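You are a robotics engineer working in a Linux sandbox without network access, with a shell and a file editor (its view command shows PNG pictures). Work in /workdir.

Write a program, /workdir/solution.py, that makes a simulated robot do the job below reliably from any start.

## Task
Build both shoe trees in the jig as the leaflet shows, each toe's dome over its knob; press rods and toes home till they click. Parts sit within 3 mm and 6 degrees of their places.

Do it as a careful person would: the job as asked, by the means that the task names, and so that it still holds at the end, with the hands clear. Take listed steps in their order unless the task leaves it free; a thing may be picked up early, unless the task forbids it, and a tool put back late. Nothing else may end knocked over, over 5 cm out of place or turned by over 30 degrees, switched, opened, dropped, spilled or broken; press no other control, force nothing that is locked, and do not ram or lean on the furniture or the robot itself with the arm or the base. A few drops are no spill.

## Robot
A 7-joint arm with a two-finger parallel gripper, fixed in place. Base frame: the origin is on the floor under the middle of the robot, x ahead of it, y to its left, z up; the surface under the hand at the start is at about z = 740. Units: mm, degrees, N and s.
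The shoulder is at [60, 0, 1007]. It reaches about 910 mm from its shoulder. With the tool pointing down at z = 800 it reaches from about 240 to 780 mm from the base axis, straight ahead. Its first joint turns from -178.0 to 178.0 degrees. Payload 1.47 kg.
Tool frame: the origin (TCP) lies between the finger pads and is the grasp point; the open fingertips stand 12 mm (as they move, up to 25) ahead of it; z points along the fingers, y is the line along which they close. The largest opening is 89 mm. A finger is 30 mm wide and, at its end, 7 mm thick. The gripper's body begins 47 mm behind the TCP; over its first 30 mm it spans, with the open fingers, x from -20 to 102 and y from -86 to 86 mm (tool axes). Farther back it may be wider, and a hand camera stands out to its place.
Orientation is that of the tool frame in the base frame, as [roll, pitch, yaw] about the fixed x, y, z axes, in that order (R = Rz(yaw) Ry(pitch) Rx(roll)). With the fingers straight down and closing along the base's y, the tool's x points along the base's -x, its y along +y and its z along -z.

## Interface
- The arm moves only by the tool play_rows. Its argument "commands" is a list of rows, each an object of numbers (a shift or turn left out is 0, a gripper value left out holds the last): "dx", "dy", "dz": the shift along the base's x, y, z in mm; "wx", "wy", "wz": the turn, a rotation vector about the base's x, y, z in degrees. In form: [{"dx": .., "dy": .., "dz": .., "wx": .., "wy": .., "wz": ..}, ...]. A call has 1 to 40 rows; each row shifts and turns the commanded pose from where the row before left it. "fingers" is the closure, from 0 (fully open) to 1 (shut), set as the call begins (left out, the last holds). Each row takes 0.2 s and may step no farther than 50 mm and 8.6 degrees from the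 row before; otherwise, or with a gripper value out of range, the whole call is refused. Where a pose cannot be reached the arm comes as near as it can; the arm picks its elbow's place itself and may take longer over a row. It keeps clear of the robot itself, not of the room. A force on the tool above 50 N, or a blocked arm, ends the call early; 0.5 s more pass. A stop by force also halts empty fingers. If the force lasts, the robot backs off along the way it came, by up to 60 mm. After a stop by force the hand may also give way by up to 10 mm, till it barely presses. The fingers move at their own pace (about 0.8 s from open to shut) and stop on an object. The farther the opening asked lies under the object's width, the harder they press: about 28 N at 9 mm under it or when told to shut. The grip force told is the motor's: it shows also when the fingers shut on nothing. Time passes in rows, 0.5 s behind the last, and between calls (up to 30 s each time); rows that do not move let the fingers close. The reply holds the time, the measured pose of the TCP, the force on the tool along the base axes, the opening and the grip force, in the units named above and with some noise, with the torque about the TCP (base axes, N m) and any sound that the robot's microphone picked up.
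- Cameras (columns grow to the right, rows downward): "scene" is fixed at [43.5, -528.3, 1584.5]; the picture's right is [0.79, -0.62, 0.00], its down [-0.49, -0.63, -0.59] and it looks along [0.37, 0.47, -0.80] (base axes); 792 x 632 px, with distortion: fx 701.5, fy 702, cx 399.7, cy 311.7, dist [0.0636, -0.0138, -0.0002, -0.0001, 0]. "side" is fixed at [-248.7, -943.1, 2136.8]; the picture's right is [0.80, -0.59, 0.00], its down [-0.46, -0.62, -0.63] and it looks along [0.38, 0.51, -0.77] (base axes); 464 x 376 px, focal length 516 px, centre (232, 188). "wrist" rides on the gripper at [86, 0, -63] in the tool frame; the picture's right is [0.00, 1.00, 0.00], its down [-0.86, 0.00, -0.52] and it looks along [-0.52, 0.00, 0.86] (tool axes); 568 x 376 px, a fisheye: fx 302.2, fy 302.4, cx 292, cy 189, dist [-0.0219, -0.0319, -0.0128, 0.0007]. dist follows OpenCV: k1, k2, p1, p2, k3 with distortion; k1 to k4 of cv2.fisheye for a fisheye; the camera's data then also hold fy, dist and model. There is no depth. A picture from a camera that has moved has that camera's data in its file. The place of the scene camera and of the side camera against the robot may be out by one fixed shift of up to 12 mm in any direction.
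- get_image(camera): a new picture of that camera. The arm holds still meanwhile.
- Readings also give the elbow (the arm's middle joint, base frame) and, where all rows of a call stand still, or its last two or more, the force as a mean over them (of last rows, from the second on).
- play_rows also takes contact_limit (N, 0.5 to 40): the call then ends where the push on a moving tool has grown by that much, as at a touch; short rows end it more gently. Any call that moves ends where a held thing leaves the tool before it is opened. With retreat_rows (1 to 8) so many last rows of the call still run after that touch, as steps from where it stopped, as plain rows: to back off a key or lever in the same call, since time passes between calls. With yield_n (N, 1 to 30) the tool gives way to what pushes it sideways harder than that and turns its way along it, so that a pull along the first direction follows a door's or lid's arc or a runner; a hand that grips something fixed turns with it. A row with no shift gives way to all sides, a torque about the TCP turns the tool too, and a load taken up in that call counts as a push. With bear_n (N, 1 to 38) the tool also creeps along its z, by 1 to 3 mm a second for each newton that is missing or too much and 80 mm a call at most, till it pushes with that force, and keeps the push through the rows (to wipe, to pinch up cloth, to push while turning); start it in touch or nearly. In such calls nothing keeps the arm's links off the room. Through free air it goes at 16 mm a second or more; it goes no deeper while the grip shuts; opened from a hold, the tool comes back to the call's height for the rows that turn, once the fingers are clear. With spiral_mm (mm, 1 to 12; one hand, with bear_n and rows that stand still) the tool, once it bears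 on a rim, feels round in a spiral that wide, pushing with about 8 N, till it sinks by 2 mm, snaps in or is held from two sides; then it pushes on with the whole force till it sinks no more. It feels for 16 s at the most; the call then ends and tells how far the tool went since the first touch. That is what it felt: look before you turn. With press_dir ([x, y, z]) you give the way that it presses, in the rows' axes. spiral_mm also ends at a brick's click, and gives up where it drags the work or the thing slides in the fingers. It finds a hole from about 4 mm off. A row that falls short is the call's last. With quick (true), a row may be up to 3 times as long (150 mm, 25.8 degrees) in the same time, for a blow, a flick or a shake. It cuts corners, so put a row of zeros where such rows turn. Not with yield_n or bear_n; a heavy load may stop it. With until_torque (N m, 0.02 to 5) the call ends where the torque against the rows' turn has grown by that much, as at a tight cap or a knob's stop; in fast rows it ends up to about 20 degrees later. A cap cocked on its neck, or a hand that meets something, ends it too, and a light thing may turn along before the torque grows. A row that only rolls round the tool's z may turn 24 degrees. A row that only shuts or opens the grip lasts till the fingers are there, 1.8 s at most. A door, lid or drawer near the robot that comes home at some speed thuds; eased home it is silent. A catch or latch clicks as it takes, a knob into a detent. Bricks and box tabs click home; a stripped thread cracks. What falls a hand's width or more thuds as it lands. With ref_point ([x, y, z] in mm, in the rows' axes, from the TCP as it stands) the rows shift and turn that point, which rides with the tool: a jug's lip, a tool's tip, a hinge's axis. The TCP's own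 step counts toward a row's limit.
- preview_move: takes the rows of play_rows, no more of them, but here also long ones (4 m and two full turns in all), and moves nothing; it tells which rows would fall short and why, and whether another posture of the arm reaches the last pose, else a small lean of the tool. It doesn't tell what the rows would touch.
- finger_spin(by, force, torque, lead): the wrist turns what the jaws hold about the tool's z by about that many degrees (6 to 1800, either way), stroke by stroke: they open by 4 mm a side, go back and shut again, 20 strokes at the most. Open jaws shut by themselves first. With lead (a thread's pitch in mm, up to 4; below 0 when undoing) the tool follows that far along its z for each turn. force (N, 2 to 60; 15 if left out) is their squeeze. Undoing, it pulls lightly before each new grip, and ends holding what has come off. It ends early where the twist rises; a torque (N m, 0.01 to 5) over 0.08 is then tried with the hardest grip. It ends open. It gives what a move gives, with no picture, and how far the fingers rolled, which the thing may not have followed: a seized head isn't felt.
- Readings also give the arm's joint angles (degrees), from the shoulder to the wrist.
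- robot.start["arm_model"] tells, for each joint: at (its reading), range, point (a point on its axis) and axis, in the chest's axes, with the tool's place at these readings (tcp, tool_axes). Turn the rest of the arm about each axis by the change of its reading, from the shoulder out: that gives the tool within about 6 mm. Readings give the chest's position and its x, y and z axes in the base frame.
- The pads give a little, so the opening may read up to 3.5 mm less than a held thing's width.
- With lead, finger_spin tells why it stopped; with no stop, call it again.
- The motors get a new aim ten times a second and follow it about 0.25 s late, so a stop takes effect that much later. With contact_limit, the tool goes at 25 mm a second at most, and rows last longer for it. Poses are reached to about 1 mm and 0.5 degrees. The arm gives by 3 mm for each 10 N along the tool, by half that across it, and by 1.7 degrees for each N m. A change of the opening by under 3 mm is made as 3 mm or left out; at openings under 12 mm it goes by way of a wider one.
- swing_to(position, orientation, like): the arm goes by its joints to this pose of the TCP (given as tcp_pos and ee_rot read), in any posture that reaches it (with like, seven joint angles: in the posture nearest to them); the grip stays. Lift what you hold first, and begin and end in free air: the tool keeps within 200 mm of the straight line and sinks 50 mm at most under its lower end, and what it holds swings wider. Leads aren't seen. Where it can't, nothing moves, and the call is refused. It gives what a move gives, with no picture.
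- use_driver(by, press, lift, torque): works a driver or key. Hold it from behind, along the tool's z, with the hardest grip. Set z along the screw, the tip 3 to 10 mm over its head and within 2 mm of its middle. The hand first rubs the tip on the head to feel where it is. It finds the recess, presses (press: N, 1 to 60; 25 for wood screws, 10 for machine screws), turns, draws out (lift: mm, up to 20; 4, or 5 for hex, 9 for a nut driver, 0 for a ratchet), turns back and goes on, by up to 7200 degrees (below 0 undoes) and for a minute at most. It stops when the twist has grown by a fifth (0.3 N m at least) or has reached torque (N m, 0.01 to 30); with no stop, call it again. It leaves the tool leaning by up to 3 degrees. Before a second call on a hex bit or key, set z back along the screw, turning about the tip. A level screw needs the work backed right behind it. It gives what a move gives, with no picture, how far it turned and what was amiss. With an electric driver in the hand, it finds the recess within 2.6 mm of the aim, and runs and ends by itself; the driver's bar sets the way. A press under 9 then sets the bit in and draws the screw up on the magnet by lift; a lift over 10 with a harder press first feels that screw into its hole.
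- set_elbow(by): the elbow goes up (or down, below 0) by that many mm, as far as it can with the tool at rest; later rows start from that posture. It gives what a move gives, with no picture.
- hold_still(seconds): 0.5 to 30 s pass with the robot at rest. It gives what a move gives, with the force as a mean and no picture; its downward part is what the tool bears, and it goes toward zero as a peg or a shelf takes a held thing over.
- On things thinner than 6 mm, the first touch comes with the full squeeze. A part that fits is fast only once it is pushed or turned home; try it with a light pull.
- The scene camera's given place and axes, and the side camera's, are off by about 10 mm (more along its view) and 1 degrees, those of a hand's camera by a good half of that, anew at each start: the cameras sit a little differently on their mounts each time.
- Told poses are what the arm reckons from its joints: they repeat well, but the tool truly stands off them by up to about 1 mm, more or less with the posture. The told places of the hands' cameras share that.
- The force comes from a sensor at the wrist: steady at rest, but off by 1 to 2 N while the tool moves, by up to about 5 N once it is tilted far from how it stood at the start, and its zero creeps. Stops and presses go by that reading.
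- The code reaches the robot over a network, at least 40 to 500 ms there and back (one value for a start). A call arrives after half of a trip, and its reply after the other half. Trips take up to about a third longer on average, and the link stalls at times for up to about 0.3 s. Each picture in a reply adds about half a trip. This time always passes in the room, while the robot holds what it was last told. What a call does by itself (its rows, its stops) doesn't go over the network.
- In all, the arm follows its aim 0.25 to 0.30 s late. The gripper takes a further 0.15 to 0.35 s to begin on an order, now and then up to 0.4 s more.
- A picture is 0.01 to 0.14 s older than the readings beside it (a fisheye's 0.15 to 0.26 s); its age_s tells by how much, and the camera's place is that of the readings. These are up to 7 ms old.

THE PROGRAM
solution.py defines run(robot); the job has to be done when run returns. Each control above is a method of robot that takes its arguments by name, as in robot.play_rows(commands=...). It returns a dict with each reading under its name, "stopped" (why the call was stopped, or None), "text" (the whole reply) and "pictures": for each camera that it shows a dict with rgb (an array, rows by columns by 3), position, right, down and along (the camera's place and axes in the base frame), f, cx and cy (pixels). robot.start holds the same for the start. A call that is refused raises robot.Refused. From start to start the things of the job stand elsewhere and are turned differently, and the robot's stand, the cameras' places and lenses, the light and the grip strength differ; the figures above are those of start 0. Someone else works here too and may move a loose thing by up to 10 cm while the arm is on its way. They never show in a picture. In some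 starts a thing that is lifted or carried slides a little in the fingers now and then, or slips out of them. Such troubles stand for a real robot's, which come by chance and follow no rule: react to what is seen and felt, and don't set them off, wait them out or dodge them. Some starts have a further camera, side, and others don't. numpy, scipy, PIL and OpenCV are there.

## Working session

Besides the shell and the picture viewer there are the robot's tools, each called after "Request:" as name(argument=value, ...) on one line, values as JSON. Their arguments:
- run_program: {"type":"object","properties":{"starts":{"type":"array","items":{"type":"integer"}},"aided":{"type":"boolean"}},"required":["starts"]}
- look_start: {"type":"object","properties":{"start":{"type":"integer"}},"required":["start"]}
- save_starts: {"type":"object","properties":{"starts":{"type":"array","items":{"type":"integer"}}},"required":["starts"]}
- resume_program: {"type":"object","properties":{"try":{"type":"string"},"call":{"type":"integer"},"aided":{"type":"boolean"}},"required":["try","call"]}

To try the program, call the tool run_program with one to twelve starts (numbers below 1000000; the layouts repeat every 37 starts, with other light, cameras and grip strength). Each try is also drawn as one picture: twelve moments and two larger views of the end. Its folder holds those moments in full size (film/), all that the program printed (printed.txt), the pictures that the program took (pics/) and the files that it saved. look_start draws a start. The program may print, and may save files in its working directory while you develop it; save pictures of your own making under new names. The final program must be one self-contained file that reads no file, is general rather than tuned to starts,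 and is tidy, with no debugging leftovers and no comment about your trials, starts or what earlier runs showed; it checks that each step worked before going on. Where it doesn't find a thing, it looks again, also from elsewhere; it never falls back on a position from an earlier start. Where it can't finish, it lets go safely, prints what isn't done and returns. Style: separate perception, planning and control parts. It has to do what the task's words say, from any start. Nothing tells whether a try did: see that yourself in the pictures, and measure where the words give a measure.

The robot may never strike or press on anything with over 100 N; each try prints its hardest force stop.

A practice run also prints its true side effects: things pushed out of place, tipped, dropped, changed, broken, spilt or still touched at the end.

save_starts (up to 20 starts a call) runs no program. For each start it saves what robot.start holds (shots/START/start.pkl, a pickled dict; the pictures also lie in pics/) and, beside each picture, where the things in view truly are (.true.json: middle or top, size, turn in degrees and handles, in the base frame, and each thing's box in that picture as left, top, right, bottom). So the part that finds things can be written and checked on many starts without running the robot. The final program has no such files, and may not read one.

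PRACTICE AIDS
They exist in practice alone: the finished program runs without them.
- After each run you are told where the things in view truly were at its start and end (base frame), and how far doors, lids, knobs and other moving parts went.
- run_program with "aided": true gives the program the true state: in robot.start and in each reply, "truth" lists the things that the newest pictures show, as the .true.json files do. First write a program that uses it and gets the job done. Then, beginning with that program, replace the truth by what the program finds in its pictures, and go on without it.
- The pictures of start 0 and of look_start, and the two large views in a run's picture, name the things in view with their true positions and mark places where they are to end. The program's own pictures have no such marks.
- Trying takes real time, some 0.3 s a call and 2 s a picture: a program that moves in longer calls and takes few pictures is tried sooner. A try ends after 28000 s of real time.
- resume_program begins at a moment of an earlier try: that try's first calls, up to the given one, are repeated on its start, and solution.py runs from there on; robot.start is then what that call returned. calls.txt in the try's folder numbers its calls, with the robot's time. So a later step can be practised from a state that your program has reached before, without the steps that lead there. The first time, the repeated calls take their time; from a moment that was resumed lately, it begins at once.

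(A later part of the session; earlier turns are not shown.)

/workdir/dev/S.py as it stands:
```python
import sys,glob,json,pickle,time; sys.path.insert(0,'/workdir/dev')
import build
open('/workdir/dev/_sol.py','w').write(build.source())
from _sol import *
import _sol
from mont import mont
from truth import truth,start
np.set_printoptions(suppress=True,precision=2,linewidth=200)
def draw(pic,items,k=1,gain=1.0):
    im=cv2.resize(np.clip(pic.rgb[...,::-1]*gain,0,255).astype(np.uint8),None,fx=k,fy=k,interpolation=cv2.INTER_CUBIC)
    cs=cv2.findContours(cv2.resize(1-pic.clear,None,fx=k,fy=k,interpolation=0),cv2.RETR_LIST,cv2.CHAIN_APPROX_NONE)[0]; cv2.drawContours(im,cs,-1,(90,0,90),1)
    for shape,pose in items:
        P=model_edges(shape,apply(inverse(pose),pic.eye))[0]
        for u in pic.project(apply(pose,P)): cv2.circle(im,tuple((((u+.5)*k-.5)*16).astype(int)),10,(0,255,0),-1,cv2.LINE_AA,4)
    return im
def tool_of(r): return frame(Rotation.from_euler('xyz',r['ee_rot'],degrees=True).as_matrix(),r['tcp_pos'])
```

```bash
cd /workdir && cat src/d_plan.py
```

```text
# ======================================================================================
# Planning
# ======================================================================================

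class ArmModel:
    """The arm's kinematics, for many postures at once, with the elbow kept on top."""

    def __init__(self, start):
        model = start['arm_model']
        chest = frame(np.array(start['chest axes']).T, start['chest position'])
        self.zero = np.array(model['at'])
        self.points = apply(chest, model['point'])
        self.axes = unit(np.array(model['axis']) @ chest[:3, :3].T)
        self.crosses = np.cross(np.eye(3), self.axes[:, None])
        self.tool = chest @ frame(Rotation.from_matrix(np.array(model['tool_axes']).T).as_matrix(), model['tcp'])
        self.shoulder = self.points[0]
        # Well inside the joints' ranges, short of the mast at the stand's back left, and of a stretched elbow.
        self.low, self.high = (np.array(model['range']) + (12, -12)).T
        self.high[0] = 100.0
        self.low[3], self.high[3] = 36.0, 168.0
        self.low[4], self.high[4] = -125.0, 125.0

    def forward(self, joints):
        """The tool's poses, and a point on and the direction of each joint's axis."""
        angles = np.radians(np.atleast_2d(joints) - self.zero)[..., None, None]
        turns = np.eye(3) + np.sin(angles) * self.crosses + (1 - np.cos(angles)) * (self.crosses @ self.crosses)
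        link = np.tile(np.eye(4), (len(angles), 1, 1))
        points, axes = np.empty((2, len(angles), 7, 3))
        for k in range(7):
            points[:, k], axes[:, k] = link[:, :3, :3] @ self.points[k] + link[:, :3, 3], link[:, :3, :3] @ self.axes[k]
            link[:, :3, :3] = link[:, :3, :3] @ turns[:, k]
            link[:, :3, 3] = points[:, k] - link[:, :3, :3] @ self.points[k]
        return link @ self.tool, points, axes

    def solve_near(self, poses, near):
        """Joint angles for the poses, next to the given ones; not a number where there are none."""
        joints, found = np.array(near, float), np.full((len(poses), 7), np.nan)
        joints[:, 2] = 0.0
        wrists = poses[:, :3, 3] - 247 * poses[:, :3, 2] - self.shoulder
        open_ = np.flatnonzero((np.linalg.norm(wrists, axis=1) < 725) & ~np.isnan(joints[:, 0]))
        for _ in range(25):
            if not len(open_):
                break
            reached, points, axes = self.forward(joints[open_])
            twist = Rotation.from_matrix(poses[open_, :3, :3] @ reached[:, :3, :3].swapaxes(1, 2)).as_rotvec()
            error = np.c_[(poses[open_] - reached)[:, :3, 3] / 300, twist]
            there = np.abs(error).max(1) < 5e-4
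            found[open_[there]] = joints[open_[there]]
            slopes = np.concatenate([np.cross(axes, reached[:, None, :3, 3] - points) / 300, axes], 2)
            slopes[:, 2] = 0
            damped = slopes.swapaxes(1, 2) @ slopes + 1e-4 * np.eye(6)
            steps = (slopes @ np.linalg.solve(damped, error[..., None]))[..., 0]
            joints[open_] += np.degrees(steps) / np.maximum(1.0, 2 * np.abs(steps).max(1, keepdims=True))
            joints[:, 3] = np.maximum(joints[:, 3], self.low[3] - 5)
            open_ = open_[~there]
        found[:, 6] = wrap(found[:, 6])
        found[np.any((found < self.low) | (found > self.high), axis=1)] = np.nan
        return found

    def solve(self, poses):
        """Joint angles for the poses; not a number where they are out of reach."""
        bearings = heading((poses[:, :3, 3] - 247 * poses[:, :3, 2] - self.shoulder).T)
        found = np.full((len(poses), 7), np.nan)
        for twist, bend in ((0, 60), (0, -30)):
            open_ = np.isnan(found[:, 0])
            near = np.tile([0.0, 20, 0, 110, twist, bend, 0], (open_.sum(), 1))
            near[:, 0] = bearings[open_]
            rest = self.forward(near)[0][:, :3, :3].swapaxes(1, 2) @ poses[open_, :3, :3]
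            near[:, 6] = np.degrees(np.arctan2(rest[:, 1, 0] - rest[:, 0, 1], rest[:, 0, 0] + rest[:, 1, 1]))
            found[open_] = self.solve_near(poses[open_], near)
        return found

    def forearm(self, joints):
        """The centres of balls of 48 mm radius that fill the arm from elbow to wrist; both bulge to one side."""
        _, points, axes = self.forward(joints)
        elbow, wrist, hinge, along, across = points[:, 3], points[:, 4], axes[:, 3], axes[:, 4], axes[:, 5]
        centres = [wrist - back * along for back in range(0, 271, 45)]
        centres += [wrist - back * along - out * across
                    for back, out in ((0, 35), (0, 66), (45, 66), (90, 52), (130, 25))]
        centres += [wrist - 265 * along - 60 * hinge, elbow - 80 * hinge, elbow, points[:, 6] - 97 * axes[:, 6]]
        return np.stack(centres, 1)

    @staticmethod
    def strain(joints):
        """A cost for postures near the mast, a joint's end, a stretched elbow or a straight wrist."""
        _, _, _, elbow, twist, bend, roll = np.abs(joints).T
        excess = ((joints[:, 0] - 92) / 8, (roll - 120) / 30, (55 - elbow) / 15, (elbow - 152) / 15,
                  (20 - bend) / 8, (twist - 80) / 30)
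        return np.maximum(excess, 0).sum(0)


def finger_balls(opening):
    """Balls (x, y, z, radius) in the tool frame that fill the fingers."""
    tip, inner = fingertip(opening), opening / 2
    balls = []
    for side in (-1, 1):
        balls += [(x, side * (inner + 3.5), tip - 2.0, 2.0) for x in (-13.5, 13.5)]
        balls += [(x, side * (inner + 3.5), tip - z, 3.5) for x in (-12, -4, 4, 12) for z in (3.5, 12)]
        balls += [(x, side * (inner + 6.5), tip - z, 6.5) for x in (-9, 0, 9) for z in (22, 32)]
    return np.array(balls)


def body_balls(opening):
    """Likewise for the fingers' links, the gripper's body, the camera and the wrist."""
    tip, inner = fingertip(opening), opening / 2
    balls = [(0, 0, -135, 45), (0, 0, -175, 48), (0, 0, -215, 46), (0, 0, -260, 50), (88, 0, -68, 21), (60, 0, -98, 14)]
    for side in (-1, 1):
        balls += [(x, side * (inner + 11), tip - 45, 9) for x in (-7, 7)]
        balls += [(0, side * (inner + 28), tip - 60, 13), (0, side * (inner / 2 + 40), -80, 14)]
        balls += [(0, side * 50, -165, 14), (0, side * 9, -67, 20), (0, side * 28, -67, 20), (0, side * 22, -100, 30)]
        balls += [(-50, side * 12, z, 19) for z in (-88, -120)]
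    return np.array(balls, float)


def hand_balls(opening):
    return np.vstack([finger_balls(opening), body_balls(opening)])


def balls_of(shape, pose):
    """Balls that fill a shape at a pose."""
    low, high = shape.points.min(0), shape.points.max(0)
    radius = min(9.0, (high - low).min() / 2)
    lines = [np.linspace(a + radius, b - radius, int((b - a - radius) / 14) + 1) for a, b in zip(low, high)]
    centres = np.array(list(itertools.product(*lines)))
    return np.c_[apply(pose, centres), np.full(len(centres), radius)]


class Obstacles:
    """The boxes of things, which the hand and what it holds keep clear of."""

    def __init__(self, things):
        self.boxes = [(pose, half[thing.shape.round:]) for thing in things for pose, half in thing.boxes]

    def gaps(self, centres, radii):
        """For each set of balls, the least room to a box, up to 30 mm."""
        least = np.full(len(centres), 30.0)
        middles = centres.mean(1)
        sizes = (np.linalg.norm(centres - middles[:, None], axis=2) + radii).max(1, initial=0)
        for pose, half in self.boxes:
            near = box_distance(middles, pose, half) < sizes + 30
            least[near] = np.minimum(least[near], (box_distance(centres[near], pose, half) - radii).min(1))
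        return least

    def room(self, poses, balls):
        """For each pose of the tool, the room between balls in its frame and the boxes."""
        return self.gaps(balls[:, :3] @ poses[:, :3, :3].swapaxes(1, 2) + poses[:, None, :3, 3], balls[:, 3])

    def forearm_room(self, arm, joints):
        """Likewise for the forearm in each posture, less an allowance for the elbow, which wanders."""
        centres = arm.forearm(joints)
        return np.minimum(self.gaps(centres, 48.0 + 14), centres[..., 2].min(1) - 48 - 14 - TABLE_Z)


def lowest(poses, balls):
    """For each pose of the tool, the height of the lowest point of balls in its frame."""
    return (poses[:, 2, :3] @ balls[:, :3].T - balls[:, 3]).min(1) + poses[:, 2, 3]


def box_distance(points, pose, half):
    """How far points lie outside a box; with only two half sizes, outside a cylinder."""
    local = np.abs((points - pose[:3, 3]) @ pose[:3, :3])
    excess = (local if len(half) == 3 else np.stack([np.hypot(local[..., 0], local[..., 1]), local[..., 2]], -1)) - half
    return np.linalg.norm(np.maximum(excess, 0), axis=-1) + np.minimum(excess.max(-1), 0)


ROOM = 22.0                    # the hand passes things at this distance


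class Router:
    """Finds ways through free air."""

    def __init__(self, arm):
        self.arm = arm

    def raised(self, joints, height):
        """A posture with the tool turned alike but lifted to a height, drawn in or out as far as reach demands."""
        pose = self.arm.forward(joints)[0][0]
        if pose[2, 3] >= height:
            return joints
        inward = unit((self.arm.shoulder - pose[:3, 3]) * (1, 1, 0))
        poses = np.array([moved(pose, (height - pose[2, 3]) * Z + pull * inward)
                          for pull in (0, 20, 45, 80, 130, -40, -90)])
        found = self.arm.solve_near(poses, [joints] * len(poses))
        found = found[np.abs(found[:, 6] - joints[6]) < 90]
        return found[0] if len(found) else joints

    def skimming(self, start, goal, obstacles, balls, point, height):
        """Postures that take a point of the tool's frame straight across the table, as low as things allow."""
        shares = np.linspace(0, 1, 81)[:, None]
        postures = start + shares * (goal - start)
        poses = self.arm.forward(postures)[0]
        path = poses[:, :3, :3] @ point + poses[:, :3, 3]
        poses[:, :3, 3] += (path[0] + shares * (path[-1] - path[0])) * (1, 1, 0) - path
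        levels = TABLE_Z + height + 1 - lowest(poses, balls)
        for _ in range(60):
            levels += 6 * (obstacles.room(poses + np.multiply.outer(levels, shift(z=1) - np.eye(4)), balls) < ROOM + 5)
        levels[[0, -1]] = np.maximum(levels[[0, -1]], path[[0, -1], 2])
        levels = np.minimum(np.maximum.accumulate(levels), np.maximum.accumulate(levels[::-1])[::-1])
        levels = (levels - 2 * max(distance(path[0, :2], path[-1, :2]), 100) * np.abs(shares - shares.T)).max(1)
        order = np.r_[[0] * 20, range(len(poses)), [-1] * 20]
        poses = poses[order]
        poses[:, 2, 3] += np.pad(levels, 20, 'linear_ramp', end_values=path[[0, -1], 2])
        return self.arm.solve_near(poses, postures[order])

    def is_clear(self, way, obstacles, balls, height):
        """Whether a way has room all along, and this height over the table; near its ends, no less than at them."""
        poses = self.arm.forward(way)[0]
        for room in ((lowest(poses, balls) - TABLE_Z) * ROOM / height, obstacles.room(poses, balls),
                     obstacles.forearm_room(self.arm, way) + 10):
            needed = [room[end] - 2 + np.linalg.norm(poses[:, :3, 3] - poses[end, :3, 3], axis=1) / 10
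                      for end in (0, -1)]
            if room[-1] < 0 or np.any(room < np.minimum(ROOM, np.minimum(*needed))):
                return False
        return True

    def route(self, start, goal, obstacles, balls, carried=None):
        """Postures along the lowest clear way from one posture to another; None if there is none.

        A carried thing, given by its centre in the tool frame, goes straight and low, so that it cannot fall far.
        """
        over_table = 88 if carried is None else 55
        if not self.is_clear(goal[None], obstacles, balls, over_table):
            return None
        if carried is not None:
            way = self.skimming(start, goal, obstacles, balls, carried, over_table)
            if np.all(np.abs(np.diff(way, axis=0)) < 8) and self.is_clear(way, obstacles, balls, over_table):
                return way
        heights = (750, 820, 850, 880, 915, 955, 1000, 1050, 1110, 1190, 1280)
        leaving, arriving = ({height: self.raised(end, height) for height in heights} for end in (start, goal))
        overhead = np.array([(start[0] + goal[0]) / 2, -5, 0, 95, 0, 85, (start[6] + goal[6]) / 2])
        pairs = sorted(itertools.product(heights, heights), key=lambda pair: sum(pair) + 0.3 * max(pair))
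        tried = set()
        for detour, (first, last) in itertools.product(([], [overhead]), pairs):
            stations = np.array([start, leaving[first], *detour, arriving[last], goal])
            if stations.tobytes() not in tried:
                tried.add(stations.tobytes())
                way = np.vstack([np.linspace(a, b, 2 + int(np.abs(a - b).max() / 1.5))
                                 for a, b in zip(stations, stations[1:])])
                if self.is_clear(way, obstacles, balls, over_table):
                    return way
        return None


def tool_down(yaw, lean=0.0):
    """The tool pointing down with its camera towards the yaw, and leaning its fingers that way by so much."""
    return turn(Z, yaw) @ turn(Y, -lean) @ turn(X, 180)


def looking_at(target, yaw, lean, range_):
    """The tool's pose that has a point in the middle of the hand camera's picture."""
    tool = tool_down(yaw, lean)
    return moved(tool, target - apply(tool @ MOUNT, (0, 0, range_)))


# ---- Grips, and how to get a thing from one pose to another with them ----------------

BACK_OFF = 75.0                # the hand comes and goes along its fingers, from this far back
REGRASP_COST = 3.0
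LAST_RESORT = 50.0             # the cost of a move after which no way on is foreseen


@dataclass
class Grip:
    pose: np.ndarray           # the tool in the thing's frame
    width: float               # of the thing between the pads
    opening: float             # of the fingers as they come and go
    cost: float
    fits: bool = True          # whether the thing may be built in with this grip, or only handled


def grips_at(point, closing, leans, width, opening, depth, cost=0.0, aside=0.0, fits=True, both_ways=True):
    """Grips that have a point of the thing so deep between the pads, and so far aside towards their leading corner.

    The pads close along the heading given; with no lean the fingers point along the thing's -z.
    """
    grips = []
    for yaw, lean in itertools.product((closing + 90, closing - 90)[:1 + both_ways], leans):
        tool = moved(tool_down(yaw, lean), point) @ shift(aside * np.sign(lean), 0, depth - fingertip(width))
        grips.append(Grip(tool, width, opening, cost + min(abs(lean), 45) / 40 * fits, fits))
    return grips


def end_grips(length, depth):
    """Grips on both ends of a short round part, to get it away from a wall that it lies along."""
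    across, = grips_at((0, 0, 0), 0, [0], length, length + 12, depth, both_ways=False)
< truncated lines 288-319 >
...ide(45, 60, 75), 45, 66, 14, cost=1.5, fits=False))
    for roll in either_side(10, 17, 24, 30):
        rolled = grips_at((0, -7, 35), roll, sideways, 77, WIDE_OPEN, 9 + abs(roll) / 6, 1 + abs(roll) / 8, fits=False)
        toe += [grip for grip in rolled if grip.pose[1, 2] > 0]
    rod = grips_at((0, 0, 42), 0, slight + strong, 7, 20, 14, both_ways=False)
    for along, opening, cost in ((12, 20, 1.0), (12, 13, 2.0), (45, 13, 3.0)):
        rod += grips_at((0, 0, along), 0, [90], 7, opening, 2.1, cost, both_ways=False)
    for along in (55, 61):
        rod += grips_at((0, 0, along), 0, [90], 7, 14, 2.1, along / 15, fits=False, both_ways=False)
    for along, lean in itertools.product((-45, -25, 0, 25, 45), (-60, 60)):
        rod += grips_at((0, 0, along), 0, [lean], 7, 16, 2.3, 3.0, aside=-13.7, fits=False, both_ways=False)
    spring = (grips_at((0, 0, 12), 0, slight + strong, 13.6, 26, 10, both_ways=False)
              + grips_at((0, 0, 5), 0, square, 13.6, 26, 4.5, cost=1.0, both_ways=False)
              + grips_at((0, 0, 3), 0, either_side(60), 13.6, 22, 4.6, cost=1.5, aside=-12.2, both_ways=False)
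              + grips_at((0, 0, 3), 0, either_side(45), 13.6, 22, 3.9, cost=2.0, aside=-11.1, both_ways=False)
              + end_grips(SPRING_LENGTH, 4.5))
    ferrule = (grips_at((0, 0, 0), 0, [0], 16, 28, 4.3, both_ways=False)
               + grips_at((0, 0, 0), 0, square, 16, 28, 6, cost=1.5, both_ways=False)
               + end_grips(FERRULE_LENGTH, 5.5))
    for lean, aside, depth in ((10, 6, 2.8), (20, 8, 2.0), (45, 11, 2.2), (45, -10.3, 4.7), (60, -11.4, 5.5)):
        opening = 24 if aside < 0 else 28
        ferrule += grips_at((0, 0, 0), 0, either_side(lean), 16, opening, depth, lean / 40, aside, both_ways=False)
    return {shape: [grip for grip in grips if leaves_room(shape, grip)]
            for shape, grips in ((HEEL, heel), (TOE, toe), (ROD, rod), (SPRING, spring), (FERRULE, ferrule))}


GRIPS = make_grips()


def alike_poses(shape, pose):
    """The poses in which a shape fills the same place."""
    if not shape.round:
        return pose[None]
    across = np.cross(pose[:3, 2], Z)
    if np.linalg.norm(across) > 0.5:
        pose = pose @ turn(Z, heading(across @ pose[:3, :3]))
    return np.array([pose @ turn(X, flip) @ turn(Z, spin) for flip in (0, 180) for spin in range(0, 360, 15)])


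@dataclass
class Transfer:
    """The next move for a thing: the tool's pose that takes it, the grip, and whether that grip can build it in."""
    tool: np.ndarray
    grip: Grip
    final: bool
    cost: float


@dataclass
class Drag:
    """A pull along the table: the tool's pose to begin in, and the fingers' opening.

    The fingertips rake the thing along from behind, or else press on its top.
    """
    tool: np.ndarray
    opening: float
    pull: np.ndarray
    raking: bool


def rakes(thing, pull):
    """The ways to rake a thing along: the fingertips stand just behind it, and lower than its top."""
    back, opening = -unit(pull), 0 if thing.shape.round else 24
    faces, balls = ConvexHull(np.vstack(thing.solids)).equations, hand_balls(opening)
    level = max(thing.level + 1.5, thing.top_over(thing.centre)[2] - (50 if thing.shape.round else 16))
    for along, lean in itertools.product((0, -25, 25) if thing.shape is ROD else (0,), (0, 20, 35, 50, 60)):
        point = np.r_[(thing.centre + along * thing.pose[:3, 2])[:2], level]
        tool = moved(tool_down(heading(back), lean), point) @ shift(14, 0, -fingertip(opening))
        for gap in np.arange(6, 120, 1.5):
            outside = (apply(moved(tool, gap * back), balls[:, :3]) @ faces[:, :3].T + faces[:, 3]).max(1)
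            if (outside - balls[:, 3]).min() > 3:
                yield Drag(moved(tool, gap * back), opening, pull - 6 * back, True)
                break


def presses(thing, pull):
    """The ways to take a thing along by pressing on its top, too far back to tip it; none if it would roll."""
    back, axis = -unit(pull), thing.pose[:3, 2]
    if thing.shape.round and abs(axis[2]) < 0.7 and abs(back @ axis) < 0.5:
        return
    behind_middle = min(1.3 * (thing.centre[2] - thing.level), 0.5 * ((thing.solids[0] - thing.centre) @ back).max())
    stances = (0, 0), (0, 14), (20, 14), (35, 14), (50, 14), (60, 14)
    for along in (0, -25, 25, -45, 45) if thing.shape is ROD else (0,):
        point = thing.top_over(thing.centre + along * axis + behind_middle * back)
        for yaw, (lean, aside) in itertools.product(range(0, 360, 15), stances):
            tool = moved(tool_down(heading(back) + yaw, lean), point) @ shift(aside, 0, -fingertip(0))
            yield Drag(tool, 0, pull, False)


class Planner:
    """Chooses grips, and places to put a thing down for a new grip, among the things as they stand."""

    def __init__(self, arm, obstacles, table, failed):
        """The last are poses of the tool that have not worked out, and are to be avoided."""
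        self.arm, self.obstacles, self.table, self.failed = arm, obstacles, table, failed

    def tool_costs(self, tools, width, opening, rise):
        """What it costs to take or leave a thing with the tool at each pose; infinite where it cannot be done."""
        costs = np.full(len(tools), np.inf)
        fingers, body = np.vstack([finger_balls(width), finger_balls(opening)]), body_balls(opening)
        left = np.flatnonzero((tools[:, 2, 2] < 0.1) & (lowest(tools, fingers) > TABLE_Z + 0.9)
                              & (lowest(tools, body) > TABLE_Z + 8))
        joints = self.arm.solve(tools[left])
        backed, lifted = tools[left] @ shift(z=-BACK_OFF), shift(z=rise) @ tools[left]
        postures = np.array([joints, self.arm.solve_near(backed, joints), self.arm.solve_near(lifted, joints)])
        reached = np.all(np.abs(postures - joints) < 45, axis=(0, 2))
        left, postures = left[reached], postures[:, reached]
        strain = np.max([self.arm.strain(joints) for joints in postures], axis=0)
        room = np.min([self.obstacles.forearm_room(self.arm, joints) for joints in postures], axis=0)
        for way in ([tools[left] @ shift(z=-back) for back in np.linspace(0, BACK_OFF, 4)]
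                    + [shift(z=up) @ tools[left] for up in (rise / 2, rise)]):
            room = np.minimum.reduce([room, self.obstacles.room(way, fingers), self.obstacles.room(way, body) - 3])
        tightness = np.interp(np.minimum(room, lowest(tools[left], body) - TABLE_Z - 5), (1, 2, 12), (4, 2, 0))
        costs[left] = np.where(room > 0.9, strain + tightness + (1 + tools[left, 2, 2]), np.inf)
        for tool in self.failed:
            turned_alike = np.abs((tools * tool)[:, :3, 1:3].sum(1)).min(1) > 0.88
            costs += 3 * (turned_alike & (np.linalg.norm((tools - tool)[:, :3, 3], axis=1) < 25))
        return costs

    def grip_costs(self, poses, grips, rise):
        """The same for a thing at each pose (rows) and each grip (columns)."""
        costs = np.empty((len(poses), len(grips)))
        for size in {(grip.width, grip.opening) for grip in grips}:
            columns = [k for k, grip in enumerate(grips) if (grip.width, grip.opening) == size]
            tools = poses[:, None] @ np.array([grips[k].pose for k in columns])
            costs[:, columns] = self.tool_costs(tools.reshape(-1, 4, 4), *size, rise).reshape(len(poses), -1)
        return costs

    def free_spots(self, shape, near, count=8):
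        """Open places on the table within easy reach, each with a cost for the way there and the table's edge."""
        grid = np.mgrid[-700:701:25, -700:701:25].reshape(2, -1).T
        spots = np.c_[grid + self.arm.shoulder[:2], np.full(len(grid), TABLE_Z + 10)]
        reach = np.linalg.norm(grid, axis=1)
        edge = np.array([inside_by(self.table, spot) for spot in spots])
        room = np.min([box_distance(spots, *box) for box in self.obstacles.boxes], axis=0)
        costs = (np.maximum(0, 200 - edge) / 45) ** 2 + np.linalg.norm((spots - near)[:, :2], axis=1) / 200
        merit = np.minimum(room, 140) - np.abs(reach - 520) / 4 - 15 * costs
        merit[(room < shape.radius + 10) | (edge < shape.radius + 15) | (reach < 330) | (reach > 700)] = -np.inf
        chosen = []
        while len(chosen) < count and np.isfinite(merit.max()):
            chosen.append((spots[merit.argmax()], costs[merit.argmax()]))
            merit[np.linalg.norm(spots - chosen[-1][0], axis=1) < 70] = -np.inf
        return chosen

    def places(self, shape, near, rests, yaw_step):
        """Poses for a thing at the open places, and their costs."""
        ways = [(rest, yaw) for rest in rests for yaw in range(0, shape.turn_range(rest), yaw_step)]
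        choices = list(itertools.product(self.free_spots(shape, near), ways))
        return ([shape.resting(rest, *spot[:2], yaw) for (spot, _), (rest, yaw) in choices],
                np.array([cost + shape.steady.get(rest, 10) for (_, cost), (rest, _) in choices]))

    def fitting_costs(self, shape, goal, rise):
        grips = GRIPS[shape]
        costs = self.grip_costs(alike_poses(shape, goal), grips, rise).min(0)
        return np.where([grip.fits for grip in grips], costs, np.inf)

    def stopovers(self, shape, near, fitting):
        """Poses to put a thing down in, the cost of finishing from each, and that of finishing with each grip."""
        poses, reaching = self.places(shape, near, shape.steady, 20)
        if not poses:
            return poses, reaching, fitting
        alike = np.array([alike_poses(shape, pose) for pose in poses])
        costs = self.grip_costs(alike.reshape(-1, 4, 4), GRIPS[shape], 30).reshape(*alike.shape[:2], -1).min(1)
        own, holding = np.array([grip.cost for grip in GRIPS[shape]]), fitting
        for _ in range(3):
            standing = (costs + own + holding).min(1) + REGRASP_COST + reaching
            holding = np.minimum(fitting, (costs + standing[:, None]).min(0))
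        return poses, standing, holding

    def transfer(self, thing, lift, goal, rise):
        """The best way to take up a thing that is to go to the goal; None if there is none."""
        grips, poses = GRIPS[thing.shape], alike_poses(thing.shape, thing.pose)
        taking = self.grip_costs(poses, grips, lift) + [grip.cost for grip in grips]
        fitting = holding = self.fitting_costs(thing.shape, goal, rise)
        if (taking + fitting).min() > taking.min() + REGRASP_COST:
            holding = np.minimum(self.stopovers(thing.shape, thing.centre, fitting)[2], LAST_RESORT)
        costs = taking + holding
        pose, grip = np.unravel_index(costs.argmin(), costs.shape)
        if np.isinf(costs[pose, grip]):
            return None
        return Transfer(poses[pose] @ grips[grip].pose, grips[grip], holding[grip] == fitting[grip], costs[pose, grip])

    def leaving(self, shape, held, grip, poses, rise):
        """For a thing held at a pose in the tool frame: the cost of leaving it at each pose, and the tool's pose."""
        tools = np.array([alike_poses(shape, pose) for pose in poses]) @ inverse(held)
        costs = self.tool_costs(tools.reshape(-1, 4, 4), grip.width, grip.opening, rise).reshape(len(poses), -1)
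        return costs.min(1), tools[np.arange(len(poses)), costs.argmin(1)]

    def setting_down(self, shape, held, grip, poses, costs):
        """The tool's pose that leaves a held thing at the best of the poses, which have their own costs; or None."""
        if not poses:
            return None
        efforts, tools = self.leaving(shape, held, grip, [moved(pose, 4 * Z) for pose in poses], 30)
        costs = efforts + np.minimum(costs, LAST_RESORT)
        return moved(tools[costs.argmin()], -4 * Z) if np.isfinite(costs.min()) else None

    def stopover(self, shape, held, grip, near, goal, rise):
        """The same where the thing is to be taken on to the goal with a new grip."""
        poses, costs, _ = self.stopovers(shape, near, self.fitting_costs(shape, goal, rise))
        return self.setting_down(shape, held, grip, poses, costs)

    def parking(self, shape, held, grip, near):
        """The same where it only has to be got rid of."""
        poses, costs = self.places(shape, near, shape.rests if shape.round else shape.steady, 30)
        return self.setting_down(shape, held, grip, poses, costs)

    def pressing(self, point, tool):
        """The pose, turned little from the tool's, in which the shut fingertips rest on a point; or None."""
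        tools = np.array([moved(tool_down(yaw, lean), point) @ shift(z=-fingertip(0))
                          for yaw in range(0, 360, 15) for lean in (0, 8)])
        costs = self.tool_costs(tools, 0, 0, 20)
        costs += [np.linalg.norm(rotation_between(tool, other)) / 90 for other in tools]
        costs[1::2] += 2
        return tools[costs.argmin()] if np.isfinite(costs.min()) else None

    def pulls(self, thing):
        """The shifts along the table that bring a thing into the open and into easy reach, the best first."""
        shape, axis = thing.shape, thing.pose[:3, 2]
        yaws = heading(axis) + np.arange(0, 360, 90 if shape.round and abs(axis[2]) < 0.7 else 20)
        lengths = (30, 50, 80, 120, 170, 230) if shape is ROD else (30, 50, 80, 120)
        pulls = np.array([length * turn(Z, yaw)[:3, 0] for length in lengths for yaw in yaws])
        ways = np.array([[moved(thing.pose, share * pull) for share in (0, 0.25, 0.5, 0.75, 1)] for pull in pulls])
        room = self.obstacles.room(ways.reshape(-1, 4, 4), balls_of(shape, np.eye(4))).reshape(len(pulls), -1)
        costs = np.array([self.grip_costs(alike_poses(shape, way[-1])[::3], GRIPS[shape], 30).min() for way in ways])
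        costs = np.minimum(costs, 12) + np.abs(np.linalg.norm(pulls, axis=1) - 50) / 60 - room[:, -1] / 10
        costs += [np.maximum(0, distance(thing.centre + pull, self.arm.shoulder) - 720) / 30 for pull in pulls]
        return [pulls[k] for k in np.argsort(costs)
                if room[k].min() >= min(room[k, 0] - 1, 3) and inside_by(self.table, thing.centre + pulls[k]) > 70]

    def drag_costs(self, drags):
        """What each of some drags costs, which all have the same opening and pull."""
        if not drags:
            return []
        tools, opening, pull = np.array([drag.tool for drag in drags]), drags[0].opening, drags[0].pull
        return list(sum(self.tool_costs(shift(*share * pull) @ tools, opening, opening, 20) for share in (0, 0.5, 1)))

    def dragging(self, thing):
        """The best way to pull a thing that cannot be gripped where it is into the open; None if there is none."""
        for pull in self.pulls(thing):
            raking, pressing = list(rakes(thing, pull)), list(presses(thing, pull))
            costs = self.drag_costs(raking) + [cost + 6 for cost in self.drag_costs(pressing)]
            if np.isfinite(min(costs, default=np.inf)):
                return (raking + pressing)[np.argmin(costs)]
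        return None
```

```bash
cd /workdir && ls runs/038_start221 runs/038_start221/pics | head -60; cat runs/038_start221/printed.txt | head -40; cat dev/x_wall.py; cat /tmp/x1.py; cat dev/t_leaf.py; cat dev/show.py
```

```text
runs/038_start221:
calls.txt
film
film.png
log.pkl
pics
printed.txt
solution.py
trace.txt

runs/038_start221/pics:
328_wrist.json
328_wrist.png
331_wrist.json
331_wrist.png
334_wrist.json
334_wrist.png
337_wrist.json
337_wrist.png
340_wrist.json
340_wrist.png
343_wrist.json
343_wrist.png
346_wrist.json
346_wrist.png
349_wrist.json
349_wrist.png
356_wrist.json
356_wrist.png
358_wrist.json
358_wrist.png
360_wrist.json
360_wrist.png
366_wrist.json
366_wrist.png
369_wrist.json
369_wrist.png
372_wrist.json
372_wrist.png
375_wrist.json
375_wrist.png
378_wrist.json
378_wrist.png
ends [[3.8, -2.5, 3.5], [112.7, 2.3, 3.5]]
0 inf
10 inf
-10 inf
15 inf
-15 inf
ends [[-15.8, -0.6, 3.5], [93.1, 4.3, 3.5]]
None
def _state(robot,run,pic):
    st=_pk.load(open('/workdir/shots/72/start.pkl','rb')); L=_pk.load(open('/workdir/runs/'+run+'/log.pkl','rb')); e=L[pic]
    SH={s.name:s for s in (HEEL,TOE,ROD,SPRING,FERRULE,JIG,RACK,LEAFLET,PEDESTAL)}
    robot.start.update({k:st[k] for k in ('arm_model','chest axes','chest position') if k not in robot.start})
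    b=Builder(robot); b.things=[Thing(SH[n],p,w) for n,p,w in e['things']]; b.table=e['table']; b.jig=b.known(JIG)[0]; b.hand.mount_error=e['mount']
    def pic_of(x):
        d=dict(x['data']); d['rgb']=cv2.imdecode(d['rgb'],1); return Picture(d,x['tool'],x['opening'],e['mount'])
    b.known(LEAFLET)[0].pose=find_leaflet([pic_of(x) for x in L[:11]],b.jig.pose)
    return b
def run(robot):
    b=_state(robot,'037_start221',88); hand=b.hand
    try:
        b.find_missing(np.array([560,480,740.])); rod=b.known(ROD,'loose')[0]; lf=b.known(LEAFLET)[0]
        b.confirm(rod,b.views_of(rod.centre,220,2))
        W=shift(*lf.pose[:2,3],740)@turn(Z,heading(lf.pose[:,0])); inl=lambda p:apply(inverse(W),p).round(1)
        ends=apply(rod.pose,[(0,0,54.5),(0,0,-54.5)]); print('ends',inl(ends).tolist())
        end=max(ends,key=lambda p:inl(p)[0]); ahead=unit(rod.centre-end); out=unit(np.cross(ahead,Z)); out*=np.sign(out@W[:3,1])
        P=b.planner(rod)
        for yaw in (0,10,-10,15,-15):
            tool=moved(tool_down(heading(out)+yaw),np.r_[end[:2],741.5]-14*ahead-1.5*out)@shift(15,0,-fingertip(0))
            pull=80*(ahead*np.cos(.26)+out*np.sin(.26)); c=P.drag_costs([Drag(tool,0,pull,True)])[0]; print(yaw,c)
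            if np.isfinite(c): break
        hand.set_opening(0); b.travel(moved(tool,30*Z))
        hand.feel(moved(tool,-3*Z),1.5); hand.line(moved(hand.aim,2*Z)); hand.picture()
        for k in range(2): hand.feel(moved(hand.aim,pull/2),4,8); hand.picture()
        hand.line(moved(hand.aim,-4*unit(pull)),4); hand.line(moved(hand.aim,30*Z),10); hand.trust_reading()
        b.forget(rod); b.find_missing(rod.centre+pull); rod=b.known(ROD,'loose')[0]
        print('ends',inl(apply(rod.pose,[(0,0,54.5),(0,0,-54.5)])).tolist())
        heel=b.known(HEEL)[1]; tr=b.planner(rod).transfer(rod,35,heel.pose@shift(14,0,29),37.5); print(tr and (tr.cost,tr.final))
    finally: _pk.dump(_LOG,open('log.pkl','wb'))
import sys; sys.path.insert(0,'/workdir/dev')
from show import *
st=pickle.load(open(sorted(glob.glob('/workdir/shots/*/start.pkl'))[0],'rb')); arm=ArmModel(st)
L=raw('runs/037_start221'); e=L[88]; T=things_of(e); jig=T[1]
lf=[t for t in T if t.shape is LEAFLET][0]
lf.pose=find_leaflet([pic_of(dict(x,mount=e['mount'])) for x in L[:11]],jig.pose)
print('leaflet',lf.pose[:3,3],apply(inverse(lf.pose),(571,496,743.5)))
if __name__=='__main__':
  for g in ([87,88],range(89,94),range(94,99)):
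    F=find_things([pic_of(L[i]) for i in g],[ROD],T[1:],e['table']); print(list(g),[(f.centre,apply(inverse(lf.pose),f.centre)) for f in F])
  rod=F[0]; heel=[t for t in T if t.shape is HEEL][1]; goal=heel.pose@shift(14,0,29)
  P=Planner(arm,Obstacles(T),e['table'],[])
  for d in (0,):
    th=rod; t0=time.time(); tr=P.transfer(th,35,goal,37.5); t1=time.time(); dr=P.dragging(th)
    print(th.centre,'room',P.obstacles.room(th.pose[None],balls_of(ROD,np.eye(4))),tr and (round(tr.cost,1),tr.final),dr and (dr.pull,dr.raking,dr.tool[:3,3],dr.tool[:3,2],dr.tool[:3,0]),round(t1-t0,1),round(time.time()-t1,1))
    print(np.array(P.pulls(th))@lf.pose[:3,:3])
  for x in (-150,-100,-50,0,58,100,150):
   for yaw in (-2,0,2):
    pose=shift(*lf.pose[:2,3],743.5)@turn(Z,heading(lf.pose[:,0]))@shift(x,3.4+abs(yaw))@turn(Z,yaw)@turn(Y,90)
    th=Thing(ROD,pose); tr=P.transfer(th,35,goal,37.5); dr=P.dragging(th); inl=lambda v:(v@turn(Z,heading(lf.pose[:,0]))[:3,:3]).round(1)
    print(x,yaw,tr and round(tr.cost,1),dr and (inl(dr.pull),dr.raking,inl(apply(dr.tool,(0,0,23.5))-th.centre),inl(dr.tool[:3,2]),inl(dr.tool[:3,0])))
import sys; sys.path.insert(0,'/workdir/dev')
from S import *
SH={s.name:s for s in (HEEL,TOE,ROD,SPRING,FERRULE,JIG,RACK,LEAFLET,PEDESTAL)}
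def raw(run):
    if not run.startswith('runs') and not run.startswith('/'): run=sorted(glob.glob(f'/workdir/runs/*_start{run}'))[-1]
    return pickle.load(open(run+'/log.pkl','rb'))
def pic_of(e):
    d=dict(e['data']); d['rgb']=cv2.imdecode(d['rgb'],1)
    return Picture(d,e['tool'],e['opening'],e['mount']) if e['tool'] is not None else Picture(d)
def things_of(e): return [Thing(SH[n],p,w) for n,p,w in e['things']]
def drawn(e,over=True):
    p=pic_of(e); items=[(t.shape,t.pose) for t in things_of(e)[1:] if p.has_view_of(t.centre) and t.shape not in (JIG,LEAFLET)]
    if e['load']: items.append((SH[e['load'][0]],e['tool']@e['load'][1]))
    return draw(p,items if over else [])
if __name__=='__main__':
    L=raw(sys.argv[1]); idx=eval(sys.argv[2]) if len(sys.argv)>2 else range(len(L)); cols=int(sys.argv[3]) if len(sys.argv)>3 else 4
    crop=int(sys.argv[4]) if len(sys.argv)>4 else 90
    mont([drawn(L[i],len(sys.argv)<6)[:,crop:568-crop] for i in idx],'/workdir/out/m1.png',cols,labels=[f"{i} {L[i]['tag']}" for i in idx])
```

```bash
cd /workdir && cat src/b_things.py src/e_control.py
```

```text
# ======================================================================================
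# The things: their shapes, in their own frames
# ======================================================================================

TABLE_Z = 740.0
HOLE_X = 14.0                  # the two holes of a heel or toe lie this far to either side
SOCKET_X = 75.0                # likewise the two sockets of the jig
ROD_LENGTH, SPRING_LENGTH, FERRULE_LENGTH = 109.0, 45.0, 12.0
HEEL_HEIGHT = 70.0
RACK_HEIGHT, PEG_HEIGHT = 28.0, 10.0
RACK_PLACES = (-60.0, -20.0, 20.0, 60.0)
RACK_ROW = 24.0
PLATE_HEIGHT, RIM_HEIGHT = 15.0, 49.2
LEAFLET_WIDTH, LEAFLET_HEIGHT, LEAFLET_LEAN = 424.0, 305.0, 30.5
LEAFLET_FOOT = 3.5             # its lower edge is this high over the table
LEAFLET_MARGIN = 16.0          # up to here from its foot there are no pictures on it


def d_section(half_width, flat, dome, z, widest=0.29, count=40):
    """A D-shaped outline at height z, flat towards -y and domed towards +y."""
    t = np.arange(count) * 2 * np.pi / count
    power = np.where(np.sin(t) >= 0, 0.84, 0.41)
    x = np.sign(np.cos(t)) * np.abs(np.cos(t)) ** power
    y = widest + ((np.sin(t) >= 0) - widest) * np.abs(np.sin(t)) ** power
    return np.c_[half_width * x, flat + (dome - flat) * y, np.full(count, z)]


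def circle(radius, z, count=20):
    t = np.arange(count) * 2 * np.pi / count
    return np.c_[radius * np.cos(t), radius * np.sin(t), np.full(count, z)]


def rectangle(half_x, half_y, z):
    return np.array([[half_x, half_y, z], [-half_x, half_y, z], [-half_x, -half_y, z], [half_x, -half_y, z]])


def lathe(*profile):
    return np.vstack([circle(radius, z) for radius, z in profile])


@dataclass
class Marking:
    """A closed outline on a face, seen only from the side that the face's normal points to."""
    corners: np.ndarray
    normal: np.ndarray
    cue: str


@dataclass(eq=False)
class Shape:
    """What is known of a kind of thing: convex solids and markings to see, boxes to keep clear of."""
    name: str
    solids: list
    boxes: list
    markings: list = field(default_factory=list)
    colours: tuple = ()
    rests: dict = field(default_factory=dict)        # the ways it rests on a table
    steady: dict = field(default_factory=dict)       # those that it may be put down in, and at what cost
    round: bool = False
    rocking: float = 0.1       # by so many degrees it may be tilted from a way to rest
    toppled: float = 1.0       # the odds that it is not upright, where it is too far off to tell
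    coloured: float = 1.0      # the share of it that shows its own colour, and not a mirrored one, when upright

    def __post_init__(self):
        self.points = np.vstack([points for points, _ in self.solids])
        self.centre = (self.solids[0][0].min(0) + self.solids[0][0].max(0)) / 2
        self.radius = np.linalg.norm(self.points - self.centre, axis=1).max()
        self.area = 0.8 * np.prod(np.sort(np.ptp(self.points, axis=0))[1:])

    def freedom(self, pose):
        """How far a thing that rests about so may be shifted along, and turned about, the base's axes."""
        upright = abs(pose[2, 2]) > 0.95
        tilt = 0.1 if upright else self.rocking
        return 30, 30, 0.3 if upright or self.round else 0.8, tilt, tilt, 0.01 if upright and self.round else 30

    def turn_range(self, rest):
        """Through how many degrees about the vertical it takes up different places when it rests so."""
        return 360 if not self.round else 180 if rest == 'lying' else 1

    def resting(self, rest, x, y, yaw, level=TABLE_Z):
        """The pose in which the thing rests on a level with its centre over (x, y)."""
        pose = turn(Z, yaw) @ self.rests[rest] @ shift(*-self.centre)
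        return moved(pose, (x, y, level - apply(pose, self.points)[:, 2].min()))

    def settled(self, pose, level=TABLE_Z):
        """The pose that the thing comes to rest in when it is let go on a level about so."""
        ups = [rest[2, :3] for rest in self.rests.values()]
        if self.round:
            ups = [unit(pose[2, :3] * (Z if abs(pose[2, 2]) > 0.7 else X + Y))]
        up = pose[:3, :3] @ max(ups, key=lambda up: pose[2, :3] @ up)
        pose = turned_about(pose, apply(pose, self.centre), unit(np.cross(up, Z)) * angle_between(up, Z))
        return moved(pose, (level - apply(pose, self.points)[:, 2].min()) * Z)


def holes(z, normal):
    return [Marking(circle(3.75, z, 16) + side * HOLE_X * X, normal, 'dark') for side in (-1, 1)]


def make_heel():
    """Origin between the holes on top, +y towards the knob."""
    levels = ((-70, 17.8, -15.5, 15.8), (-66, 21.0, -18.3, 18.7), (-60, 23.6, -19.8, 21.8), (-50, 25.8, -20.7, 24.4),
              (-40, 26.9, -21.0, 25.9), (0, 27.0, -21.0, 26.0))
    body = np.vstack([d_section(half, flat, dome, z) for z, half, flat, dome in levels])
    knob = apply(shift(z=-14) @ turn(X, -90), lathe((2.8, 30.5), (6.5, 35.0), (6.5, 37.5), (4.5, 39.5)))
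    rests = {'upright': np.eye(4), 'upside down': turn(X, 180), 'on its flat': turn(X, 90)}
    for roll, pitch in ((0, 20), (25, 18), (45, 9), (60, 0), (82, 0)):        # the knob props it up
        rests.update({f'rolled by {side}': turn(X, pitch - 90) @ turn(Z, side) for side in (-roll, roll)})
    steady = {'upright': 0, 'upside down': 0, 'on its flat': 0, 'rolled by -82': 2, 'rolled by 82': 2}
    boxes = [((-27, -21, -70), (27, 26, 0)), ((-7, 26, -21), (7, 40, -7))]
    return Shape('heel', [(body, 'wood'), (knob, 'brass')], boxes, holes(0, Z), ('wood', 'brass'), rests, steady,
                 rocking=4.0)


def make_toe():
    """Origin between the holes in its foot, +y towards the dome, +z towards the tip."""
    levels = ((0, 38.9, -20.8, 25.9), (30, 38.9, -20.9, 25.6), (45, 38.9, -20.8, 23.3), (60, 37.9, -20.7, 20.0),
              (75, 35.9, -20.4, 16.2), (90, 32.4, -19.8, 12.2), (100, 29.3, -19.2, 9.2), (110, 24.6, -18.4, 5.8),
              (117, 19.9, -17.3, 2.7), (122, 14.8, -16.1, -0.3), (125, 9.6, -14.1, -3.4), (126, 6.8, -13.0, -5.4))
    body = np.vstack([d_section(half, flat, dome, z) for z, half, flat, dome in levels])

    def slot(x, y_low, y_high, normal):
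        corners = [[x - 1.75, y_low, 45], [x + 1.75, y_low, 45], [x + 1.75, y_high, 85], [x - 1.75, y_high, 85]]
        return Marking(np.array(corners), unit(normal), 'dark')

    slots = [slot(x, -20.6, -19.5, -Y) for x in (-20, 20)]
    slots += [slot(x, 19.6, 9.2, (x / 45, 1, 0.26)) for x in (-20, 20)]
    rests = {'upright': np.eye(4), 'on its dome': turn(X, -103.5), 'on its sole': turn(X, 90)}
    return Shape('toe', [(body, 'wood')], [((-39, -21, 0), (39, 26, 70)), ((-36, -21, 70), (36, 17, 126))],
                 holes(0, -Z) + slots, ('wood',), rests, dict.fromkeys(rests, 0), rocking=2.0)


def make_round(name, radius, length, bevel, cue, colours, **looks):
    """A turned part: origin in the middle, z along its axis."""
    half = length / 2
    body = lathe((radius - bevel, -half), (radius, bevel - half), (radius, half - bevel), (radius - bevel, half))
    steady = {'upright': 0, 'lying': 1} if half < 4 * radius else {'lying': 0}
    return Shape(name, [(body, cue)], [((-radius, -radius, -half), (radius, radius, half))], [], colours,
                 {'upright': np.eye(4), 'lying': turn(X, 90)}, steady, round=True, **looks)


def make_jig():
    """Origin on the table under its middle, +y towards the sockets' round sides."""
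    plate = np.vstack([rectangle(129.6, 54.6, z) for z in (0, PLATE_HEIGHT)])
    sockets = [np.vstack([d_section(37, -31, 36.1, z, 0.36) for z in (PLATE_HEIGHT, RIM_HEIGHT)]) + x * X
               for x in (-SOCKET_X, SOCKET_X)]
    return Shape('jig', [(plate, 'green')] + [(socket, 'beige') for socket in sockets],
                 [(solid.min(0), solid.max(0)) for solid in (plate, *sockets)])


def make_rack():
    """Origin on the table under its middle, the springs' row towards +y."""
    block = np.vstack([rectangle(85, 45, z) for z in (0, RACK_HEIGHT)])
    pegs = [((x - 3, RACK_ROW - 3, RACK_HEIGHT), (x + 3, RACK_ROW + 3, RACK_HEIGHT + PEG_HEIGHT)) for x in RACK_PLACES]
    return Shape('rack', [(block, 'beige')], [((-85, -45, 0), (85, 45, RACK_HEIGHT)), *pegs], [], ('beige',),
                 {'upright': np.eye(4)})


def make_leaflet():
    """Origin in the middle of its lower edge, z up along its face, +y out of its face."""
    half = LEAFLET_WIDTH / 2
    board = np.vstack([rectangle(half, 0.5, z) for z in (0, LEAFLET_HEIGHT)])
    return Shape('leaflet', [(board, 'paper')], [((-half - 5, -200, 0), (half + 5, 1, LEAFLET_HEIGHT + 10))])


HEEL, TOE, JIG, RACK, LEAFLET = make_heel(), make_toe(), make_jig(), make_rack(), make_leaflet()
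ROD = make_round('rod', 3.5, ROD_LENGTH, 1.5, 'brass', ('brass',), coloured=0.45)
SPRING = make_round('spring', 6.8, SPRING_LENGTH, 0.5, 'any', ('steel', 'dark'))
FERRULE = make_round('ferrule', 8.0, FERRULE_LENGTH, 0.6, 'dark', ('dark', 'steel'), toppled=0.8)
PEDESTAL = Shape('pedestal', [(rectangle(1, 1, 0), 'any')], [((-150, -90, -600), (85, 90, 60))])


@dataclass(eq=False)
class Thing:
    shape: Shape
    pose: np.ndarray
    where: str = 'loose'       # or 'racked', 'built in', 'fixed'
    level: float = TABLE_Z     # what a loose thing rests on: the table, the jig's plate or the rack

    @property
    def centre(self):
        return apply(self.pose, self.shape.centre)

    @property
    def solids(self):
        return [apply(self.pose, points) for points, _ in self.shape.solids]

    @property
    def screens(self):
        """The solids in whose outlines no other thing is sought; parts that roll end up at the leaflet's foot."""
        if self.shape is LEAFLET:
            return [apply(self.pose, np.maximum(LEAFLET.points, (-np.inf, -np.inf, LEAFLET_MARGIN)))]
        return self.solids

    def top_over(self, point):
        """The point of the thing's upper side that lies over a point."""
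        faces = ConvexHull(self.solids[0]).equations
        faces = faces[faces[:, 2] > 0.01]
        return np.r_[point[:2], (-(faces[:, :2] @ point[:2] + faces[:, 3]) / faces[:, 2]).min()]

    @property
    def boxes(self):
        """Each box as the pose of its middle and its half sizes."""
        return [(self.pose @ shift(*np.add(low, high) / 2), np.subtract(high, low) / 2)
                for low, high in self.shape.boxes]


# ======================================================================================
# Control
# ======================================================================================

class Trouble(Exception):
    """A step did not go as planned, and may be tried again."""


class Stuck(Exception):
    """The job cannot go on."""


STILL = np.zeros(6)


def step_between(start, end):
    return np.r_[(end - start)[:3, 3], rotation_between(start, end)]


def stepped(pose, step):
    return moved(turned_about(pose, pose[:3, 3], step[3:]), step[:3])


class Hand:
    """Moves the robot, and keeps its latest readings and the pose that it was last sent to."""

    def __init__(self, robot):
        self.robot = robot
        self.mount_error = np.eye(4)
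        self.clicks = 0
        self.gripped_at = None     # the opening at which a thing was gripped, for as long as it stays put
        self._read(robot.start)

    def _read(self, reply, aim=None):
        """Takes in a reply. The aim is what the rows add up to, where that is known."""
        self.reply, self.time = reply, reply['t']
        self.pose = frame(Rotation.from_euler('xyz', reply['ee_rot'], degrees=True).as_matrix(), reply['tcp_pos'])
        self.joints = np.array(reply['joint angles'])
        self.opening = reply['gripper_width']
        self.force = np.array(reply['ft_force'])
        self.clicks += 'snap' in str(reply.get('heard'))
        lost = 'left the tool' in str(reply.get('stopped'))
        if self.gripped_at and (lost or abs(self.opening - self.gripped_at) > 2.5):
            self.gripped_at = None
        if aim is None or distance(aim[:3, 3], self.pose[:3, 3]) > 15:
            self.aim, self._readings = self.pose, 1
        else:
            self.aim = aim
        return reply

    def rows(self, steps, **options):
        """Plays steps (shift and rotation vector each), in as many calls as it takes; tells why it stopped."""
        for first in range(0, len(steps), 40):
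            batch = steps[first:first + 40]
            rows = [dict(zip(('dx', 'dy', 'dz', 'wx', 'wy', 'wz'), map(float, step))) for step in batch]
            reply = self.robot.play_rows(commands=rows, **options)
            as_told = not reply['stopped'] and not {'bear_n', 'yield_n'} & set(options)
            self._read(reply, functools.reduce(stepped, batch, self.aim) if as_told else None)
            if reply['stopped']:
                break
        return self.reply['stopped']

    def follow(self, poses, stride=40.0, swing=7.5, **options):
        """Goes along closely spaced poses, easing in and out; the stride and the swing are a row's most."""
        poses = [self.aim, *poses]
        steps = [step_between(a, b) for a, b in zip(poses, poses[1:])]
        effort = np.cumsum([0] + [max(np.linalg.norm(s[:3]) / stride, np.linalg.norm(s[3:]) / swing) + 1e-6
                                  for s in steps])
        pace = np.ones(int(np.ceil(effort[-1])) + 1)
        pace[[0, -1]] = 0.5
        stations = [self.aim]
        for at in np.cumsum(pace) / pace.sum() * effort[-1]:
            k = min(np.searchsorted(effort, at), len(steps)) - 1
            stations.append(stepped(poses[k], steps[k] * (at - effort[k]) / (effort[k + 1] - effort[k])))
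        return self.rows([step_between(a, b) for a, b in zip(stations, stations[1:])] + [STILL], **options)

    def line(self, pose, stride=20.0, **options):
        return self.follow([pose], stride, **options)

    def trust_reading(self):
        """After a move through free air, the measured pose tells of the aim, give or take the joints' play."""
        self._readings = min(self._readings + 1, 5) if distance(self.aim[:3, 3], self.pose[:3, 3]) < 1.8 else 1
        self.aim = stepped(self.aim, step_between(self.aim, self.pose) / self._readings)

    def feel(self, pose, stride, limit=4.0):
        """Goes straight to a pose, or as far as a touch; tells whether it was stopped."""
        return bool(self.line(pose, stride, contact_limit=limit))

    def press(self, force, depth):
        """Pushes straight down, till a click, the force or the depth, and eases off.

        The arm bends aside under load, so each step also takes the tool back to the line that it began on.
        """
        start, aim, clicks = self.pose, self.aim, self.clicks
        for _ in range(40):
            if self.clicks > clicks or self.force[2] > force or start[2, 3] - self.pose[2, 3] > depth:
                break
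            step = 0.8 * step_between(self.pose, start)
            step[2] = -np.clip((force + 1 - self.force[2]) / 3, 0.5, 1.8)
            if self.rows([step]):
                break
        self.line(moved(aim, (self.pose[2, 3] - start[2, 3]) * Z), 3)

    def set_opening(self, opening):
        self.gripped_at = None
        self.rows([STILL] * 3, fingers=float(np.clip(1 - opening / WIDE_OPEN, 0, 1)))

    def grip(self, width):
        """Shuts the fingers; tells whether they stop on something of this width."""
        self.set_opening(0)
        if -5 < self.opening - width < 3:
            self.gripped_at = self.opening
        return bool(self.gripped_at)

    def is_empty(self):
        """Whether fingers that were told to shut have nothing between them, once they have had the time."""
        if not self.gripped_at:
            self.rows([STILL] * 6)
        return self.opening < 2.5

    def swing(self, pose, joints):
        """Goes by the joints into a posture; tells whether the robot found a way there."""
        try:
            self._read(self.robot.swing_to(position=pose[:3, 3].tolist(), orientation=roll_pitch_yaw(pose),
                                           like=joints.tolist()))
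        except self.robot.Refused:
            return False
        return not self.reply['stopped']

    def picture(self, camera='wrist'):
        data = self.robot.get_image(camera=camera)['pictures'][camera]
        return Picture(data, self.pose, self.opening, self.mount_error) if camera == 'wrist' else Picture(data)
```

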